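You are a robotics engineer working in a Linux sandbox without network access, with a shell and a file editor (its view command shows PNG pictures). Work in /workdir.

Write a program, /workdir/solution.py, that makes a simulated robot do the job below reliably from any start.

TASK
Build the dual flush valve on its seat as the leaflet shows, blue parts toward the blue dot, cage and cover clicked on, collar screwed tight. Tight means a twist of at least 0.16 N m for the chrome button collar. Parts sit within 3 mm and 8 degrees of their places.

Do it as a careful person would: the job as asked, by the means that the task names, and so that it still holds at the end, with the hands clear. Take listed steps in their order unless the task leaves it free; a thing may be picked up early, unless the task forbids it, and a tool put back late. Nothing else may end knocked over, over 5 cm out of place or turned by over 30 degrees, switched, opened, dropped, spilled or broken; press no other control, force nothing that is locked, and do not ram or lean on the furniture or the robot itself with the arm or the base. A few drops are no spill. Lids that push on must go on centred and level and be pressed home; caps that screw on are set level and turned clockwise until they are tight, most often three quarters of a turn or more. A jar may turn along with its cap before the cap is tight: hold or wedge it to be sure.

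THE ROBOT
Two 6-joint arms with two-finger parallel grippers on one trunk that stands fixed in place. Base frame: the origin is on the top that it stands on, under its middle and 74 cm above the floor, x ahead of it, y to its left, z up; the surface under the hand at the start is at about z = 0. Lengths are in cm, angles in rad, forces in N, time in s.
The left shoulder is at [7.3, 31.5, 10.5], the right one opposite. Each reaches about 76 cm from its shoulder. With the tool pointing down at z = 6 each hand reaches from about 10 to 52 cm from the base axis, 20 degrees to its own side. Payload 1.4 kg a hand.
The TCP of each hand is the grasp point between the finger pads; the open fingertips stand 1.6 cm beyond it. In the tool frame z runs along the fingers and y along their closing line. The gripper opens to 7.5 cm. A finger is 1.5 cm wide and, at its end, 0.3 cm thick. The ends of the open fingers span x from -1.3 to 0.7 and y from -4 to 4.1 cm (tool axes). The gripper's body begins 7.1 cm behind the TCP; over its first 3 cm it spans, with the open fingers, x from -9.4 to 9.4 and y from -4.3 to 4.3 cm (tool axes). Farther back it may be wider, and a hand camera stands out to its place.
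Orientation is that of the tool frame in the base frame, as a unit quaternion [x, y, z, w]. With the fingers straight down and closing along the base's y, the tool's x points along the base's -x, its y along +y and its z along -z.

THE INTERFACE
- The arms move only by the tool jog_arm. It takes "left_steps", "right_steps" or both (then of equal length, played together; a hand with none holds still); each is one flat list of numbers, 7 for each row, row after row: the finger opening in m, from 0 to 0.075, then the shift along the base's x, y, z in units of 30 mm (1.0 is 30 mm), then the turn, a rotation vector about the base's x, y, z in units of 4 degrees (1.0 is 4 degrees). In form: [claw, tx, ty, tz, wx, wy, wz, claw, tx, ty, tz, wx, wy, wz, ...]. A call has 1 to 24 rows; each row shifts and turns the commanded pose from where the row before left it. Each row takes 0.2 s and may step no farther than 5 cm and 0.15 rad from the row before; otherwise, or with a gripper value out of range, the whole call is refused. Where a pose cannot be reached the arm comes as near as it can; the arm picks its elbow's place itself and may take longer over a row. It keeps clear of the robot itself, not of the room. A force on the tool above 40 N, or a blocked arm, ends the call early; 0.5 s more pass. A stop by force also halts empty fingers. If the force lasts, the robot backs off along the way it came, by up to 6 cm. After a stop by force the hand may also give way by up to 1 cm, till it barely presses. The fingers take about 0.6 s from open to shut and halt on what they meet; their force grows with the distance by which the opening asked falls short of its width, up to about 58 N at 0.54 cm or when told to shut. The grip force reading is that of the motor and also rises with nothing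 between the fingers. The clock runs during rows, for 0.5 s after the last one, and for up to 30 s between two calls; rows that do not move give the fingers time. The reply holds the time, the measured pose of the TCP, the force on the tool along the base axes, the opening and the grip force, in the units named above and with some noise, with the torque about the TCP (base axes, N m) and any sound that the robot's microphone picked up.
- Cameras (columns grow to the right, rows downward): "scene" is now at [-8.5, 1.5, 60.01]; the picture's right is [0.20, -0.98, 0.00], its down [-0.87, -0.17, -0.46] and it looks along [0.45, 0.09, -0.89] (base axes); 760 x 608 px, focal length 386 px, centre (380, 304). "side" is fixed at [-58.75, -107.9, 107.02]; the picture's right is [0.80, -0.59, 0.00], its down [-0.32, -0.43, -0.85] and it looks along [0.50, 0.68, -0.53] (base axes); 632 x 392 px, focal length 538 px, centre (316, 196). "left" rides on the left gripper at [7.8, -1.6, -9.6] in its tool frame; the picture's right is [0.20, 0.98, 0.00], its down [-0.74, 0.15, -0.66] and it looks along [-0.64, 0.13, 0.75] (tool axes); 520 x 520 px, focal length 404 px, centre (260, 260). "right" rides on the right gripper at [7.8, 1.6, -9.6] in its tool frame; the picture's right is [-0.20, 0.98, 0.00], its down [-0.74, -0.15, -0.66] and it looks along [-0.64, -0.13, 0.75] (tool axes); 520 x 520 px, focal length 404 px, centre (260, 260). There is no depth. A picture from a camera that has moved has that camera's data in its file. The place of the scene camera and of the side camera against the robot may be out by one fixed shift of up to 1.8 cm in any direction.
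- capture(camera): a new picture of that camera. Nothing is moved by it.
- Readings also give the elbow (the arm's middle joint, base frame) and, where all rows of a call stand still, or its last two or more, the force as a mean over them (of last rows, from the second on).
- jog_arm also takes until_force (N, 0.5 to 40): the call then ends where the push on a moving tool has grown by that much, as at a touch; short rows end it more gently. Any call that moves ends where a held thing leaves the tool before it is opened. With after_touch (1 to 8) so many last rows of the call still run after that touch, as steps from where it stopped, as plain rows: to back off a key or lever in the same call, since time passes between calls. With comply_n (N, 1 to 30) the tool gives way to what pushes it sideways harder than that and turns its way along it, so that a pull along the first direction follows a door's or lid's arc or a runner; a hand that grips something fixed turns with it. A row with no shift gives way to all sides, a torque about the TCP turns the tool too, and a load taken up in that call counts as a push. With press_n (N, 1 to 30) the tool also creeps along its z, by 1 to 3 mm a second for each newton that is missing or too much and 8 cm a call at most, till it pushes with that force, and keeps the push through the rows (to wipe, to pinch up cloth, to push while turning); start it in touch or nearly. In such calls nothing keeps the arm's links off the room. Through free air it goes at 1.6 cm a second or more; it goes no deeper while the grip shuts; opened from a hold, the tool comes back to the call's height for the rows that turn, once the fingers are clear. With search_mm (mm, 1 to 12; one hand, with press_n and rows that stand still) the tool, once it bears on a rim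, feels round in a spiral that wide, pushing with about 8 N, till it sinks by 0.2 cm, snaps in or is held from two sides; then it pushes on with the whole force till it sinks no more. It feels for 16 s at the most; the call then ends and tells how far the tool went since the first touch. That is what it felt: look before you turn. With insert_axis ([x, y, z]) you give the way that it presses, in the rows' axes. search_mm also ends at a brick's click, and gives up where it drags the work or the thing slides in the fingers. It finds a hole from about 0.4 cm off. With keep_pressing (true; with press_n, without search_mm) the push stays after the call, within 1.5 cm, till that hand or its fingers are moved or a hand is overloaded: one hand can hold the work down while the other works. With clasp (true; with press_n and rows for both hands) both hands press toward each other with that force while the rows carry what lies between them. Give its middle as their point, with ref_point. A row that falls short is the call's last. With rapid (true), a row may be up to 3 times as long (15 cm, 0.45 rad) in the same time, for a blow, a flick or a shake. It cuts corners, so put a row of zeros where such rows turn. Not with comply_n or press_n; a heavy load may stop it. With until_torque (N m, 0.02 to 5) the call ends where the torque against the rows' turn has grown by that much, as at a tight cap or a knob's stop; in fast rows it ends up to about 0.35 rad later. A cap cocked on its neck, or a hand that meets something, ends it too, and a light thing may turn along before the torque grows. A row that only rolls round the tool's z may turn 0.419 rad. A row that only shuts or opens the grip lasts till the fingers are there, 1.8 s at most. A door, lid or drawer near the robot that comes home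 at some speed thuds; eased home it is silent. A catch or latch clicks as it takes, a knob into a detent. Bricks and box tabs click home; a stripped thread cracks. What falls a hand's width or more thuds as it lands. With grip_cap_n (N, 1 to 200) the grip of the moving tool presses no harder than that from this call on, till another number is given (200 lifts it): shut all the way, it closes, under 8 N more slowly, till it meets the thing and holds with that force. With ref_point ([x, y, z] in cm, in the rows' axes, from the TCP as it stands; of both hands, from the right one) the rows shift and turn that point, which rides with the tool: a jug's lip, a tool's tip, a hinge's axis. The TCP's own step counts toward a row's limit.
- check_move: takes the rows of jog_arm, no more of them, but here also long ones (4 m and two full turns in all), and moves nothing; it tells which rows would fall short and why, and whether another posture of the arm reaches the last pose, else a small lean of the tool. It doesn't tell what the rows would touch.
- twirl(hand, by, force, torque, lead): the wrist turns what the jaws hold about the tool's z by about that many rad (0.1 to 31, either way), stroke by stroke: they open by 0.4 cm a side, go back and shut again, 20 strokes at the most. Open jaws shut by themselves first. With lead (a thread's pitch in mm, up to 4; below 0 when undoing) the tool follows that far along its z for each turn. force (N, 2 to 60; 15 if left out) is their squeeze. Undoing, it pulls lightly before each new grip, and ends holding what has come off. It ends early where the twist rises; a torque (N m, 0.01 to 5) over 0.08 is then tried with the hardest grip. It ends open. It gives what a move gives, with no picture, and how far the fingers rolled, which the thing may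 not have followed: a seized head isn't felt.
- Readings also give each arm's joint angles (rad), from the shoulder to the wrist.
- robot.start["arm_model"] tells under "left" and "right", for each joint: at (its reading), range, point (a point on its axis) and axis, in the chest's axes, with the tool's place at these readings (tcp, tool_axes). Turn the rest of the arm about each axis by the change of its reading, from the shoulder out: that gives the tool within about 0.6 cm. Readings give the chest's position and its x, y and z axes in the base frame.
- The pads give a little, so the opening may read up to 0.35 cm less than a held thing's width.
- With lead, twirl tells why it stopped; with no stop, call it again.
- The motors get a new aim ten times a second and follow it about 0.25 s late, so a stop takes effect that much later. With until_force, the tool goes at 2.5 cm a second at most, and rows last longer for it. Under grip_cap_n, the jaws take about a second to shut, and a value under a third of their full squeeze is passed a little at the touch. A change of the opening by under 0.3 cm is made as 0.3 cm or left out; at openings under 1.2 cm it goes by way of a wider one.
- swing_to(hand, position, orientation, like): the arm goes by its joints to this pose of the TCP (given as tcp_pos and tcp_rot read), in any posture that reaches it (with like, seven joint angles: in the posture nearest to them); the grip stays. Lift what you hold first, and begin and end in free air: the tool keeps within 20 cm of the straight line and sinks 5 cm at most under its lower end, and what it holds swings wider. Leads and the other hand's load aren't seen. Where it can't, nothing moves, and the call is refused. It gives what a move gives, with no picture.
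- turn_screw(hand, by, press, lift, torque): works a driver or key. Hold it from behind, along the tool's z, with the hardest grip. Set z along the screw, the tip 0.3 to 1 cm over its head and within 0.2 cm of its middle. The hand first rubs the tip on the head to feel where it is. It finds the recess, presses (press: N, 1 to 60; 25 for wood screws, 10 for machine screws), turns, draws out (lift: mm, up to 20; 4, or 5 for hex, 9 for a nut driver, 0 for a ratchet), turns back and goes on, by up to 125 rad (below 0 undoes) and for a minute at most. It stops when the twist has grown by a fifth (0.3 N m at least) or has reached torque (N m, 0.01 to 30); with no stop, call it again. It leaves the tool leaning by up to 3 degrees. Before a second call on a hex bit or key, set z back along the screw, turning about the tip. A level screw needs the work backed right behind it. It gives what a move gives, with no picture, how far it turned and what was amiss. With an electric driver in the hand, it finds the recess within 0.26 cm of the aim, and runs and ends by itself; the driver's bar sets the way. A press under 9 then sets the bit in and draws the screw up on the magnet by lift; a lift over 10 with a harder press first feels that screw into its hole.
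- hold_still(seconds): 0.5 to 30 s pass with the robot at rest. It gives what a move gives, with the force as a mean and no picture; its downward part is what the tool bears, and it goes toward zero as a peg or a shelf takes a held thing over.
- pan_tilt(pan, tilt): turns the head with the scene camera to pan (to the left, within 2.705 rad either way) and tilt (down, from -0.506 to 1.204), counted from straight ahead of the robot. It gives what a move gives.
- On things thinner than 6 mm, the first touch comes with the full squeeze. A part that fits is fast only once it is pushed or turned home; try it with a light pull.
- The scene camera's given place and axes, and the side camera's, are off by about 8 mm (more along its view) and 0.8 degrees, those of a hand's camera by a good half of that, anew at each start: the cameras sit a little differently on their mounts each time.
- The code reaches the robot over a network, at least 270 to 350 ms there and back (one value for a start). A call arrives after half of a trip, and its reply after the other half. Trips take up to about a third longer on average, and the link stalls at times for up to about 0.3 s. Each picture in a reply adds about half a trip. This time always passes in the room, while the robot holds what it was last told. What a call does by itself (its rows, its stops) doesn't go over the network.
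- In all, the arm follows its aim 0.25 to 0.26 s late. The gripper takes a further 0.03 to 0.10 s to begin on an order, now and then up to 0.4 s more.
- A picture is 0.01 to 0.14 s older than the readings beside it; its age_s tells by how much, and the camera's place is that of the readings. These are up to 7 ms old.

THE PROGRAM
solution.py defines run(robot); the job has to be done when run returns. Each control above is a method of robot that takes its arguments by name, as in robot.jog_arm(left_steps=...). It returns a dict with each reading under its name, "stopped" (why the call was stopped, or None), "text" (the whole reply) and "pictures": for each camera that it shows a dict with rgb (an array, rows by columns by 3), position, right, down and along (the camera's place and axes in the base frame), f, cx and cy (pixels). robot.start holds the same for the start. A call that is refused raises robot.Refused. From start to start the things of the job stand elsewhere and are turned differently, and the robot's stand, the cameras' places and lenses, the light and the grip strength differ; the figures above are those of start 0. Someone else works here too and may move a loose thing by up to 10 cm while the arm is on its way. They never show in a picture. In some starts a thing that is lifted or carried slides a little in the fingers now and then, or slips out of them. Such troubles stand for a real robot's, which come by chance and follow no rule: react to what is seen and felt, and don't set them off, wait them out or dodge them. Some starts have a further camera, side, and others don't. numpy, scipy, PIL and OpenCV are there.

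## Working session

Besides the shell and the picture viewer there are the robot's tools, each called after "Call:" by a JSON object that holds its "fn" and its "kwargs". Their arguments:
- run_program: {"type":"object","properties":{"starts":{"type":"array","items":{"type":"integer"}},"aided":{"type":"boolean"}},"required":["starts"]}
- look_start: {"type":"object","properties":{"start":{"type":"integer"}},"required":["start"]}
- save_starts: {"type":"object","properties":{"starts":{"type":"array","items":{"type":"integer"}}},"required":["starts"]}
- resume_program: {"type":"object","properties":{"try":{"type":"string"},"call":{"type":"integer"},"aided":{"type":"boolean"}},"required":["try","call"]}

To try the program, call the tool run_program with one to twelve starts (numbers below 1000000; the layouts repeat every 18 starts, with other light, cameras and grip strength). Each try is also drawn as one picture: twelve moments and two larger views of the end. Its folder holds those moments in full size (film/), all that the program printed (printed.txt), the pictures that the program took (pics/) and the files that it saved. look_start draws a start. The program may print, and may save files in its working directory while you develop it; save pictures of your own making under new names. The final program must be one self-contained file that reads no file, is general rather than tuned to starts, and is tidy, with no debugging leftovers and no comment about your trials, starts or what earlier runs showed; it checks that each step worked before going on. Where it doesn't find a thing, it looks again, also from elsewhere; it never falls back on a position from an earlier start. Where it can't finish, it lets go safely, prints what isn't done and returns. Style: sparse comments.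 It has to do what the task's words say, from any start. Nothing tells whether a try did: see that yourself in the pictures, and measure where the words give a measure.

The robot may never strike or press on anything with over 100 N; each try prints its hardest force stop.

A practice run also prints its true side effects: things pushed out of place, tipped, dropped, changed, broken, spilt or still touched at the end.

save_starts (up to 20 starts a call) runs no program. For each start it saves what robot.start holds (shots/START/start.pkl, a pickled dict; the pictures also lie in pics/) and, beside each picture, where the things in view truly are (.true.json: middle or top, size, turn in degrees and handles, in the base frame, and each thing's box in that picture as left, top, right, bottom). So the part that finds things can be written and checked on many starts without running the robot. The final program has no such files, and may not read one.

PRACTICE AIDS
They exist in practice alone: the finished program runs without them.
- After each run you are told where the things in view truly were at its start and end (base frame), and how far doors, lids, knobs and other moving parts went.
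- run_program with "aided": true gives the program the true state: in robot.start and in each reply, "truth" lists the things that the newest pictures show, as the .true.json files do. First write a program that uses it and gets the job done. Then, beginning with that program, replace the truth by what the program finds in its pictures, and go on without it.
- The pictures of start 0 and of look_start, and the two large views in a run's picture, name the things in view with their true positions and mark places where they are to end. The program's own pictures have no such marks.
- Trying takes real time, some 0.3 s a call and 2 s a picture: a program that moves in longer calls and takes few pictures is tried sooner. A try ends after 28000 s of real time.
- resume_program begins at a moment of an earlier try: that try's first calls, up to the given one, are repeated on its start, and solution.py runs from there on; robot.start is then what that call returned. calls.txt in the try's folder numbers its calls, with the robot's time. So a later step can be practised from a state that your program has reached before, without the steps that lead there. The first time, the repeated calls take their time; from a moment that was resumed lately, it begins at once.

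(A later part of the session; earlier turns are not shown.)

View /workdir/v/a.jpg

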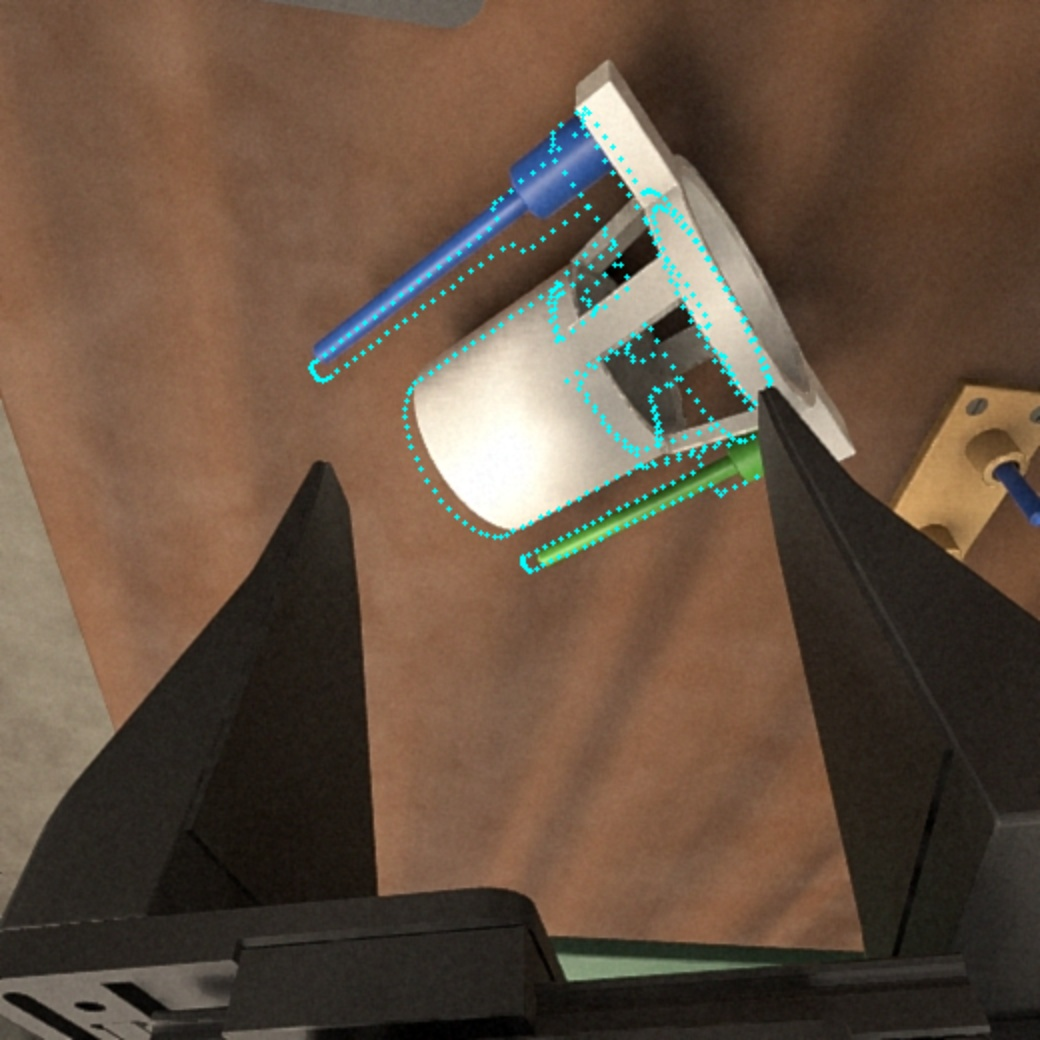

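```bash
cd /workdir; ls; wc -l src/*.py solution.py; ls dev | head -100; cat dev/build.py
```

```text
dev
pics
runs
shots
solution.py
src
src_046
src_047
src_050
src_052
src_052b
start0
v
   115 src/a_geom.py
   158 src/b_shape.py
   232 src/c_parts.py
   237 src/d_fit.py
   118 src/e_kin.py
   289 src/f_find.py
   229 src/g_arm.py
   150 src/h_world.py
   348 src/i_look.py
   270 src/j_plan.py
   449 src/k_job.py
  2804 solution.py
  5399 total
base0.py
bot0.py
build.py
cal1.pkl
calib.py
cat.py
debug.py
e1.py
e10.py
e11.py
e12.py
e2.py
e3.py
e4.py
e5.py
e6.py
e7.py
e8.py
e9.py
ex1.py
ex2.py
ex3.py
ex4.py
ex5.py
ex6.py
ex7.py
ex8.py
ex9.py
k0.py
lg.sh
lib.py
models.py
mont.py
plot.py
replay.py
rerun.py
show.py
sinks.py
sub.py
sum.sh
sv.py
t1.py
t10.py
t11.py
t12.py
t13.py
t14.py
t15.py
t16.py
t17.py
t18.py
t19.py
t2.py
t20.py
t21.py
t22.py
t23.py
t23b.py
t24.py
t25.py
t26.py
t27.py
t28.py
t29.py
t3.py
t30.py
t31.py
t32.py
t33.py
t34.py
t35.py
t36.py
t37.py
t38.py
t39.py
t4.py
t40.py
t41.py
t42.py
t43.py
t44.py
t45.py
t46.py
t47.py
t5.py
t6.py
t6h.py
t7.py
t8.py
t9.py
x_drop.py
x_flip.py
"""build.py [final] [RESUME=run,call] [STOP=part] [EXTRA=file]"""
import glob,sys,re
src=''.join(open(f).read().rstrip('\n')+'\n\n\n' for f in sorted(glob.glob('/workdir/src/*.py'))).rstrip('\n')+'\n'
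a=dict(x.split('=') for x in sys.argv[1:] if '=' in x)
if 'final' in sys.argv:
    src=''.join(l for l in src.splitlines(True) if not l.strip().startswith('note('))
else:
    d=open('/workdir/dev/debug.py').read()
    if 'RESUME' in a: r,c=a['RESUME'].split(','); d=d.replace('RESUME = None',f'RESUME = ("{r}", {c})')
    if 'STOP' in a: d=d.replace('STOP = None',f'STOP = "{a["STOP"]}"')
    if 'FORGET' in a: d=d.replace('FORGET = None',f'FORGET = "{a["FORGET"]}"')
    src+=d
    if 'EXTRA' in a: src+='\n'+open(a['EXTRA']).read()
open('/workdir/solution.py','w').write(src); compile(src,'s','exec'); print(len(src.splitlines()),'lines')
```

```bash
cd /workdir; cat src/f_find.py; cat dev/t46.py; cat dev/t47.py
```

```text
# ---------------------------------------------------------------- finding things

RIVAL = {BLUE: GREEN, GREEN: BLUE}


def likeness(c, material, level=0.0):
    """How well tints c go with a face of this material; level runs from -1 (upright) to 1 (facing up)."""
    want = TINT[material]
    d = np.linalg.norm(c[..., :2] - want[:2], axis=-1) / (0.07 + 0.36 * norm(want[:2]))
    light = c[..., 2] - want[2] - 0.28 * level
    if material == TABLE:
        light = np.maximum(light, 0) * 1.1
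    elif material == WOOD:
        d, light = d * 1.6, light * 1.3
    elif material == CHROME:
        d, light = (d * 0.7, np.minimum(light, 0) * 1.5) if level > 0 else (d * 0.5, np.maximum(light + 0.1, 0) * 1.2)
    return 1 / (1 + (d * d + (light / 0.42) ** 2) ** 2)


def table_mask(view, bodies):
    """The pixels that show the table and neither the robot nor one of the bodies."""
    c = tint(cv2.resize(view.smooth, None, fx=0.25, fy=0.25, interpolation=cv2.INTER_AREA)) - view.bias
    px = np.stack(np.meshgrid(np.arange(c.shape[1]), np.arange(c.shape[0])), -1) * 4 + 1.5
    ground = view.ground(px)
    near = (np.abs(ground[..., :2] - (30, 0)) < (50, 110)).all(-1)
    brown = cv2.erode(((likeness(c, TABLE) > 0.8) & near).astype(np.uint8), np.ones((3, 3)))
    _, labels, stats, _ = cv2.connectedComponentsWithStats(brown)
    large = np.isin(labels, 1 + np.flatnonzero(stats[1:, 4] > 150))
    mask = np.zeros(c.shape[:2], np.uint8) if view.arm is None else near.astype(np.uint8)
    if large.any():
        cv2.fillConvexPoly(mask, cv2.convexHull(np.argwhere(large)[:, ::-1].astype(np.int32)), 1)
    taken = cast(view.scenery(bodies), view.T[:3, 3], view.rays(px.reshape(-1, 2)))[3] >= 0
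    taken = (taken | view.hidden(ground.reshape(-1, 3))).reshape(mask.shape) | (px[..., 1] > view.size[1])
    mask[cv2.dilate(taken.astype(np.uint8), cv2.getStructuringElement(cv2.MORPH_CROSS, (3, 3))) > 0] = 0
    return cv2.resize(mask, view.rgb.shape[1::-1], interpolation=cv2.INTER_NEAREST) > 0


def blobs(view, mask, thing):
    """Middles and sizes (in pixels) of patches in the thing's colour that are large enough to be it."""
    c = tint(view.smooth) - view.bias
    colour = WHITE if thing.colour == CHROME else thing.colour
    like = np.maximum(likeness(c, colour, 1), likeness(c, colour, -0.5))
    patch = like > (np.maximum(0.6, likeness(c, TABLE) + 0.2) if colour == WOOD else 0.5)
    count, _, stats, middles = cv2.connectedComponentsWithStats(
        cv2.morphologyEx((patch & mask).astype(np.uint8), cv2.MORPH_CLOSE, np.ones((3, 3))))
    found = []
    for (x, y, w, h, area), middle in zip(stats[1:], middles[1:]):
        scale = view.f / norm(view.ground(middle, 1.0) - view.T[:3, 3])
        least = 0.012 if thing.colour == CHROME else 0.06
        if area > max(5, least * (thing.shape.radius * scale) ** 2) and max(w, h) < 24 * scale:
            found.append((area / scale ** 2, np.array([x + w / 2, y + h / 2]), max(w, h) / 2))
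    return [b[1:] for b in sorted(found, key=lambda b: -b[0])[:14]]


def colour_matches(view, mask, thing, rest, middle, size):
    """Poses of the thing, resting near a patch, with how well the picture's colours bear each out."""
    height = move(rest, thing.shape.middle)[2]
    spot = view.ground(middle, height)
    scale = view.f / ((spot - view.T[:3, 3]) @ view.T[:3, 2])
    radius = thing.shape.radius * scale
    step = max(1.0, radius / 18)
    n = int(1.2 * radius / step) + 4
    m = n + int((abs(size - 0.8 * radius) + 0.3 * radius) / step) + 2
    small, wide = (middle + step * np.stack(np.meshgrid(g, g), -1) for g in (np.arange(-n, n + 1), np.arange(-m, m + 1)))
    c = tint(view.sample(wide)) - view.bias
    clear = cv2.remap(mask.astype(np.uint8), wide.astype(np.float32), None, cv2.INTER_NEAREST) > 0
    maps, found = {}, []

    def mean_likeness(where, material, level):
        if (material, level) not in maps:
            maps[material, level] = np.where(clear, likeness(c, material, level), 0.4).astype(np.float32)
        return cv2.matchTemplate(maps[material, level], where.astype(np.float32), cv2.TM_CCORR) / where.sum()

    upright = abs(rest[2, 2]) > 0.99
    count = (1 if thing.turns == 0 else 24 // thing.turns) if upright else 24
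    rays = view.rays(small.reshape(-1, 2))
    for yaw in np.arange(count) * 15 * DEG:
        T = pose(rz(yaw), spot * [1, 1, 0]) @ rest
        _, material, normal, owner = (a.reshape(small.shape[:2] + a.shape[1:]) for a in cast([Body(thing.shape, T)], view.T[:3, 3], rays))
        inside = (owner >= 0).astype(np.uint8)
        around = cv2.dilate(inside, np.ones((7, 7))) > cv2.dilate(inside, np.ones((3, 3)))
        faces = [(around, TABLE, 0)] + [((inside > 0) & (material == k) & ((normal[..., 2] > 0.45) == (level > 0)), k, level)
                                        for k in np.unique(material[inside > 0]) for level in (-1, 1)]
        faces = [(np.sqrt(face[0].sum()) * (2.5 if face[1] in (BLUE, GREEN) else 1), mean_likeness(*face))
                 for face in faces if face[0].sum() > 3]
        score = np.exp(sum(w * np.log(0.1 + 0.9 * np.maximum(s, 0)) for w, s in faces) / sum(w for w, _ in faces))
        row, column = np.unravel_index(score.argmax(), score.shape)
        found.append((score[row, column], pose(rz(yaw), view.ground(wide[row + n, column + n], height) * [1, 1, 0]) @ rest))
    return found


def on_table(thing, rest, view):
    """The belief that the thing rests on the table, which a hand's camera may see a little too high or aslant."""
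    give = 0.01 if view.arm is None else 0.4
    roll = 8 if abs(rest[1, 2]) > 0.9 else 2 * give
    return Tie(thing, spread((2, 2, give), (2 * give, roll, 15)), handle=inv(rest) @ shift(*move(rest, thing.shape.middle)))


def find(view, thing, bodies, near=None):
    """Poses on the table where the picture may show the thing, each after its score, the best first."""
    mask = table_mask(view, bodies)
    matches, found = [], []
    for middle, size in blobs(view, mask, thing):
        if near is None or norm((view.ground(middle, 1.0) - near)[:2]) < 16:
            for rest, odds in zip(thing.rests, thing.odds):
                best = sorted(colour_matches(view, mask, thing, rest, middle, size), key=lambda m: -m[0])[:2]
                matches += [(score * odds, T, rest, odds) for score, T in best]
    for score, T, rest, odds in sorted(matches, key=lambda m: -m[0])[:7]:
        body = Body(thing.shape, T)
        px = max(3.0, 0.45 * view.f / norm(body.middle() - view.T[:3, 3]))
        edges, _ = fit([(view, body)], bodies + [body], [body], [on_table(body, rest, view)], (px, px / 2 + 1.5, 2))
        colour, in_sight = colour_support(view, body, bodies)
        score = max(score, np.sqrt(score * 0.9 * odds * colour))
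        found.append((score * np.sqrt(edges[0].support()[0] * min(in_sight / 0.6, 1)), body.T))
    return sorted(found, key=lambda m: -m[0])


def colour_support(view, body, bodies):
    """How well the picture's colours go with the body, and the share of it that is in sight; 0 if blue and green are swapped."""
    corners = view.project(move(body.T, body.shape.points))
    px = np.stack(np.meshgrid(*np.linspace(corners.min(0), corners.max(0), 36).T), -1).reshape(-1, 2)
    eye, rays = view.T[:3, 3], view.rays(px)
    dist, material, normal, owner = cast([body], eye, rays)
    seen = (owner == 0) & view.inside(px) & ~view.hidden(eye + rays * dist[:, None])
    seen &= cast(view.scenery([b for b in bodies if b is not body]), eye, rays)[0] > dist - 0.05
    if seen.sum() < 5:
        return 0.0, 0.0
    c = tint(view.sample(px)) - view.bias
    scores, weights = [], []
    for k in np.unique(material[seen]):
        face = c[seen & (material == k)]
        own, swapped = (np.max([likeness(face, m, level) for level in (-2, -1, 0, 1)], 0).mean() for m in (k, RIVAL.get(k, k)))
        if len(face) > 8 and swapped > own + 0.4:
            return 0.0, 0.0
        scores.append(own)
        weights.append(np.sqrt(len(face)) * (2.5 if k in (BLUE, GREEN) else 1))
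    return float(np.exp(np.average(np.log(0.1 + 0.9 * np.array(scores)), weights=weights))), seen.sum() / (owner == 0).sum()


def track(views, shape, T, bodies, give, reach, handle=None):
    """The pose near T, within about give, that fits the pictures best, after its score."""
    body = Body(shape, T)
    bodies = bodies + [body]
    tie = Tie(body, give, handle=handle)
    shift_body(views[0], body, bodies, reach)
    edges, _ = fit([(view, body) for view in views], bodies, [body], [tie], (min(reach, 9), 5, 2.5))
    return score_of(edges, bodies), body.T


def support_of(edges):
    shares, amounts = np.array([e.support() for e in edges]).T
    return float(shares @ amounts / (amounts.sum() + 1e-6))


def score_of(edges, bodies):
    """How well the pictures' edges and colours bear out a fitted body."""
    shares, amounts = np.array([e.support() for e in edges]).T
    colours = np.array([colour_support(e.view, e.body, bodies)[0] for e in edges])
    return float(0.9 * (colours * np.sqrt(shares)) @ amounts / (amounts.sum() + 1e-6))


def tilts(step):
    """Turns that point the z axis in all directions, about step apart."""
    leans = np.linspace(0, PI, int(PI / step) + 1)
    return np.array([rz(heading) @ ry(lean) @ rz(-heading) for lean in leans
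                     for heading in np.linspace(0, 2 * PI, int(2 * PI * np.sin(lean) / step) + 1, endpoint=False)])


@lru_cache(maxsize=None)
def skin(shape):
    """Points spread over the outside of a shape, from its middle, with their normals and materials."""
    random, found = np.random.default_rng(0), []
    for eye in 40 * tilts(40 * DEG)[:, :, 2]:
        rays = unit(random.uniform(-shape.radius, shape.radius, (400, 3)) - eye)
        dist, material, normal, owner = cast([Body(shape, shift(*-shape.middle))], eye, rays)
        found.append(np.c_[eye + rays * dist[:, None], normal, material][owner == 0])
    found = random.permutation(np.vstack(found))[:240]
    return found[:, :3], found[:, 3:6], found[:, 6].astype(int)


class Oddness:
    """For each material, how much better it would explain the colours of a picture than the known bodies do."""

    def __init__(self, view, bodies):
        px = np.stack(np.meshgrid(*(np.arange(1, n, 2) for n in view.size)), -1)
        eye, rays = view.T[:3, 3], view.rays(px.reshape(-1, 2))
        dist, material, _, _ = cast(view.scenery(bodies), eye, rays)
        dist[view.hidden(eye + rays * np.minimum(dist, 45)[:, None])] = 0
        c, material = tint(view.sample(px)) - view.bias, material.reshape(px.shape[:2])
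        like = np.log(0.15 + np.array([np.max([likeness(c, m, level) for level in (-2, -1, 0, 1)], 0) for m in range(len(TINT))]))
        known = np.max([like[m] - 9 + 9 * cv2.dilate(np.uint8(material == m), np.ones((3, 3))) for m in np.unique(material)], 0)
        self.view, self.gains, self.depth = view, like - known, dist.reshape(material.shape)

    def at(self, P, materials):
        px = self.view.project(P)
        column, row = np.moveaxis(np.clip(px // 2, 0, np.array(self.depth.shape[::-1]) - 1).astype(int), -1, 0)
        shown = self.view.inside(px) & (np.linalg.norm(P - self.view.T[:3, 3], axis=-1) < self.depth[row, column] + 0.4)
        return self.gains[materials, row, column] * shown


def stray_poses(views, thing, bodies, centre):
    """Poses around centre, at any height and any way up, in which the thing would explain odd colours."""
    maps, (points, normals, materials), radius = [Oddness(view, bodies) for view in views], skin(thing.shape), thing.shape.radius
    spots = centre + np.stack(np.meshgrid(*[np.arange(-13, 13.1, 0.8)] * 2, np.arange(0.3, 19, 0.8)), -1).reshape(-1, 3)
    cloud = points[:40] * np.linspace(0.1, 0.8, 40)[:, None]
    odd = sum(np.sqrt(np.maximum(m.at(spots[:, None] + cloud, materials[:40]), 0).mean(1)) for m in maps)
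    spins = rz(np.arange(0, 2 * PI / thing.turns, 24 * DEG)) if thing.turns else np.eye(3)[None]
    turns = (tilts((29 if thing.turns else 15) * DEG)[:, None] @ spins).reshape(-1, 3, 3)
    around = np.stack(np.meshgrid(*[np.arange(-2, 3) * max(0.15 * radius, 0.35)] * 3), -1).reshape(-1, 3)
    poses = []
    for _ in range(3):
        spot, found = spots[odd.argmax()], []
        odd[np.linalg.norm(spots - spot, axis=1) < max(0.5 * radius, 1.6)] = 0
        for R in turns:
            P, total = spot + points @ R.T, 0.0
            for m in maps:
                facing = normals @ R.T @ unit(m.view.T[:3, 3] - spot)
                k = facing > 0.15
                total = total + m.at(P[k] + around[:, None], materials[k]) @ facing[k]
            total[P[:, 2].min() + around[:, 2] < -0.6] = -np.inf
            found.append((total.max(), pose(R, spot + around[total.argmax()]) @ shift(*-thing.shape.middle)))
        poses += sorted(found, key=lambda m: -m[0])[:8]
    return [T for _, T in sorted(poses, key=lambda m: -m[0])[:14]]


def streak(view, rod, T):
    """A score for a rod at T that is too thin for the picture to show its colour unmixed."""
    around = np.stack(np.meshgrid(*[np.arange(-2, 2.1, 0.5)] * 2), -1).reshape(-1, 2)
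    px = view.project(move(T, np.outer(np.linspace(2, 3.5, 4), UP)))[:, None] + around
    c = tint(view.sample(px))[..., :2] - view.bias[:2] - TINT[TABLE, :2]
    u, v = want = TINT[rod.colour, :2] - TINT[TABLE, :2]
    share = (c @ want - 0.5 * np.abs(c @ (v, -u))) / (want @ want)
    return min(3 * (share.max(1).mean() - 0.2), 0.56) * view.inside(px).all(), T


def find_leaflet(view, leaflet, bodies):
    """The leaflet's pose, from where its pale face meets the table."""
    c = tint(view.smooth) - view.bias
    face = cv2.GaussianBlur(likeness(c, WHITE, 0.3) - likeness(c, TABLE), (0, 0), 1.5)
    x, y, yaw = (g.ravel() for g in np.meshgrid(np.arange(42, 76, 0.7), np.arange(-45, 46, 1.0), np.arange(-24, 25, 2) * DEG))
    T = pose(rz(yaw), np.c_[x, y, 0 * x])
    along = np.linspace(-20, 20, 11)
    probes = ([(-9.2, a, 0.8) for a in along] + [(-9.65 + 0.58 * z, 20.2 * s, z) for z in (2, 5) for s in (-1, 1)],
              [(-10.8, a, 0) for a in along] + [(-9.65 + 0.58 * z, 22.2 * s, z) for z in (2, 5) for s in (-1, 1)])
    inner, outer = (np.clip(view.project(move(T, P)), 0, view.size - 1).astype(int) for P in probes)
    score = (face[inner[..., 1], inner[..., 0]] - face[outer[..., 1], outer[..., 0]]).mean(1) / 2
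    body = Body(leaflet.shape, T[score.argmax()])
    fit([(view, body)], bodies + [body], [body], [on_table(body, np.eye(4), view)], (5, 3))
    return score.max(), body.T


def outline_shift(view, body, bodies, reach):
    """The ray to the body's middle, and the ray to where the picture shows it, within reach pixels."""
    edges, px = Edges(view, body, bodies), view.project(body.middle())
    return view.rays(px), view.rays(px + (edges.best_shift(reach, 1.5)[0] if len(edges.local) > 8 else 0))


def turn_view(view, body, bodies, reach):
    believed, seen = outline_shift(view, body, bodies, reach)
    view.T = pose(turn_onto(seen, believed) @ view.T[:3, :3], view.T[:3, 3])


def shift_body(view, body, bodies, reach):
    believed, seen = outline_shift(view, body, bodies, reach)
    body.T = pose(p=(seen - believed) * norm(body.middle() - view.T[:3, 3])) @ body.T


def mount_from_fingers(views, jaws, given):
    """Where a hand's camera sits in its tool frame, from its pictures of the fingers."""
    fingers = Body(jaws, np.eye(4))

    def fitted(view, start, rough):
        view = copy(view)
        view.T, view.screens, view.balls = start, [], view.balls[:0]
        if rough:
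            believed, seen = outline_shift(view, fingers, [fingers], 55)
            view.T = pose(p=(believed - seen) * norm(start[:3, 3])) @ start
        tie = Tie(view, spread(0.8, 0.6), expected=given)
        edges, _ = fit([(view, fingers)], [fingers], [view], [tie], (20, 14, 9, 6, 4, 2.5)[3 - 3 * rough:], noise=2.0)
        return edges[0].support()[0], view.T

    depths = (0, 0.7, -0.7, 1.4, -1.4, 2.1, -2.1)
    starts = [fitted(views[k % len(views)], given @ shift(z=depth), True)[1] for k, depth in enumerate(2 * depths)]
    fits = max(([fitted(view, start, False) for view in views] for start in distinct(starts)), key=lambda f: sum(s for s, _ in f))
    return nudge(given, np.median([gap(given, T) for _, T in fits], 0))


def distinct(poses):
    return [T for k, T in enumerate(poses) if all(norm(gap(T, before)[:3]) > 0.15 for before in poses[:k])]
exec(open('/workdir/dev/replay.py').read())
run='053_start83'; keys,L=looks_of(run,['search']); print(keys)
s,args=pickle.loads(L[keys[2]]); L[keys[2]]=pickle.dumps((s,[]))
job,args=at_look(run,keys[2],L); cage=job.parts[2]
for c,view in views_at(run,job,(47,149)):
    bodies=job.standing(cage); mask=table_mask(view,bodies); print(c,view.bias,view.T[:3,3],mask.mean())
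    bl=blobs(view,mask,cage); print([(m.round(),s) for m,s in bl])
    for m,s in bl[:3]:
        for rest in cage.rests: print('   ',sorted([round(float(x[0]),2) for x in colour_matches(view,mask,cage,rest,m,s)])[-3:])
    print([('%.2f'%s,round(lean_of(T)/DEG),move(T,cage.shape.middle).round().tolist()) for s,T in find(view,cage,bodies)])
    im=view.rgb[...,::-1].copy(); im[~mask]//=3; cv2.imwrite(f'/workdir/v/m{c}.jpg',im)
cv2.imwrite('/workdir/v/a.jpg',np.hstack([cv2.imread(f'/workdir/v/m{c}.jpg') for c in (47,149)]))
exec(open('/workdir/dev/replay.py').read())
run='053_start83'; keys,L=looks_of(run,['inspect','plan'])
ks=[k for k in keys if k[0]>205][:5]
for k in ks:
    job,args=at_look(run,k,L); print(k,job.parts[2].T[:3].round(2).tolist())
job,args=at_look(run,ks[2],L); cage=job.parts[2]; T=cage.T.copy()
for c,view in views_at(run,job,(47,)):
    im=view.rgb[...,::-1].copy()
    bodies=job.standing(cage); mask=table_mask(view,bodies)
    for col,P in (((0,0,255),T),((255,255,0),find(view,cage,bodies)[0][1])):
        b=Body(cage.shape,P); e=Edges(view,b,[b])
        for p in e.px: cv2.circle(im,tuple(int(x) for x in p),1,col,-1)
    print(track([view],cage.shape,T,bodies,spread(0.6,4),25))
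    cv2.imwrite('/workdir/v/a.jpg',cv2.resize(im,None,fx=2,fy=2))
```

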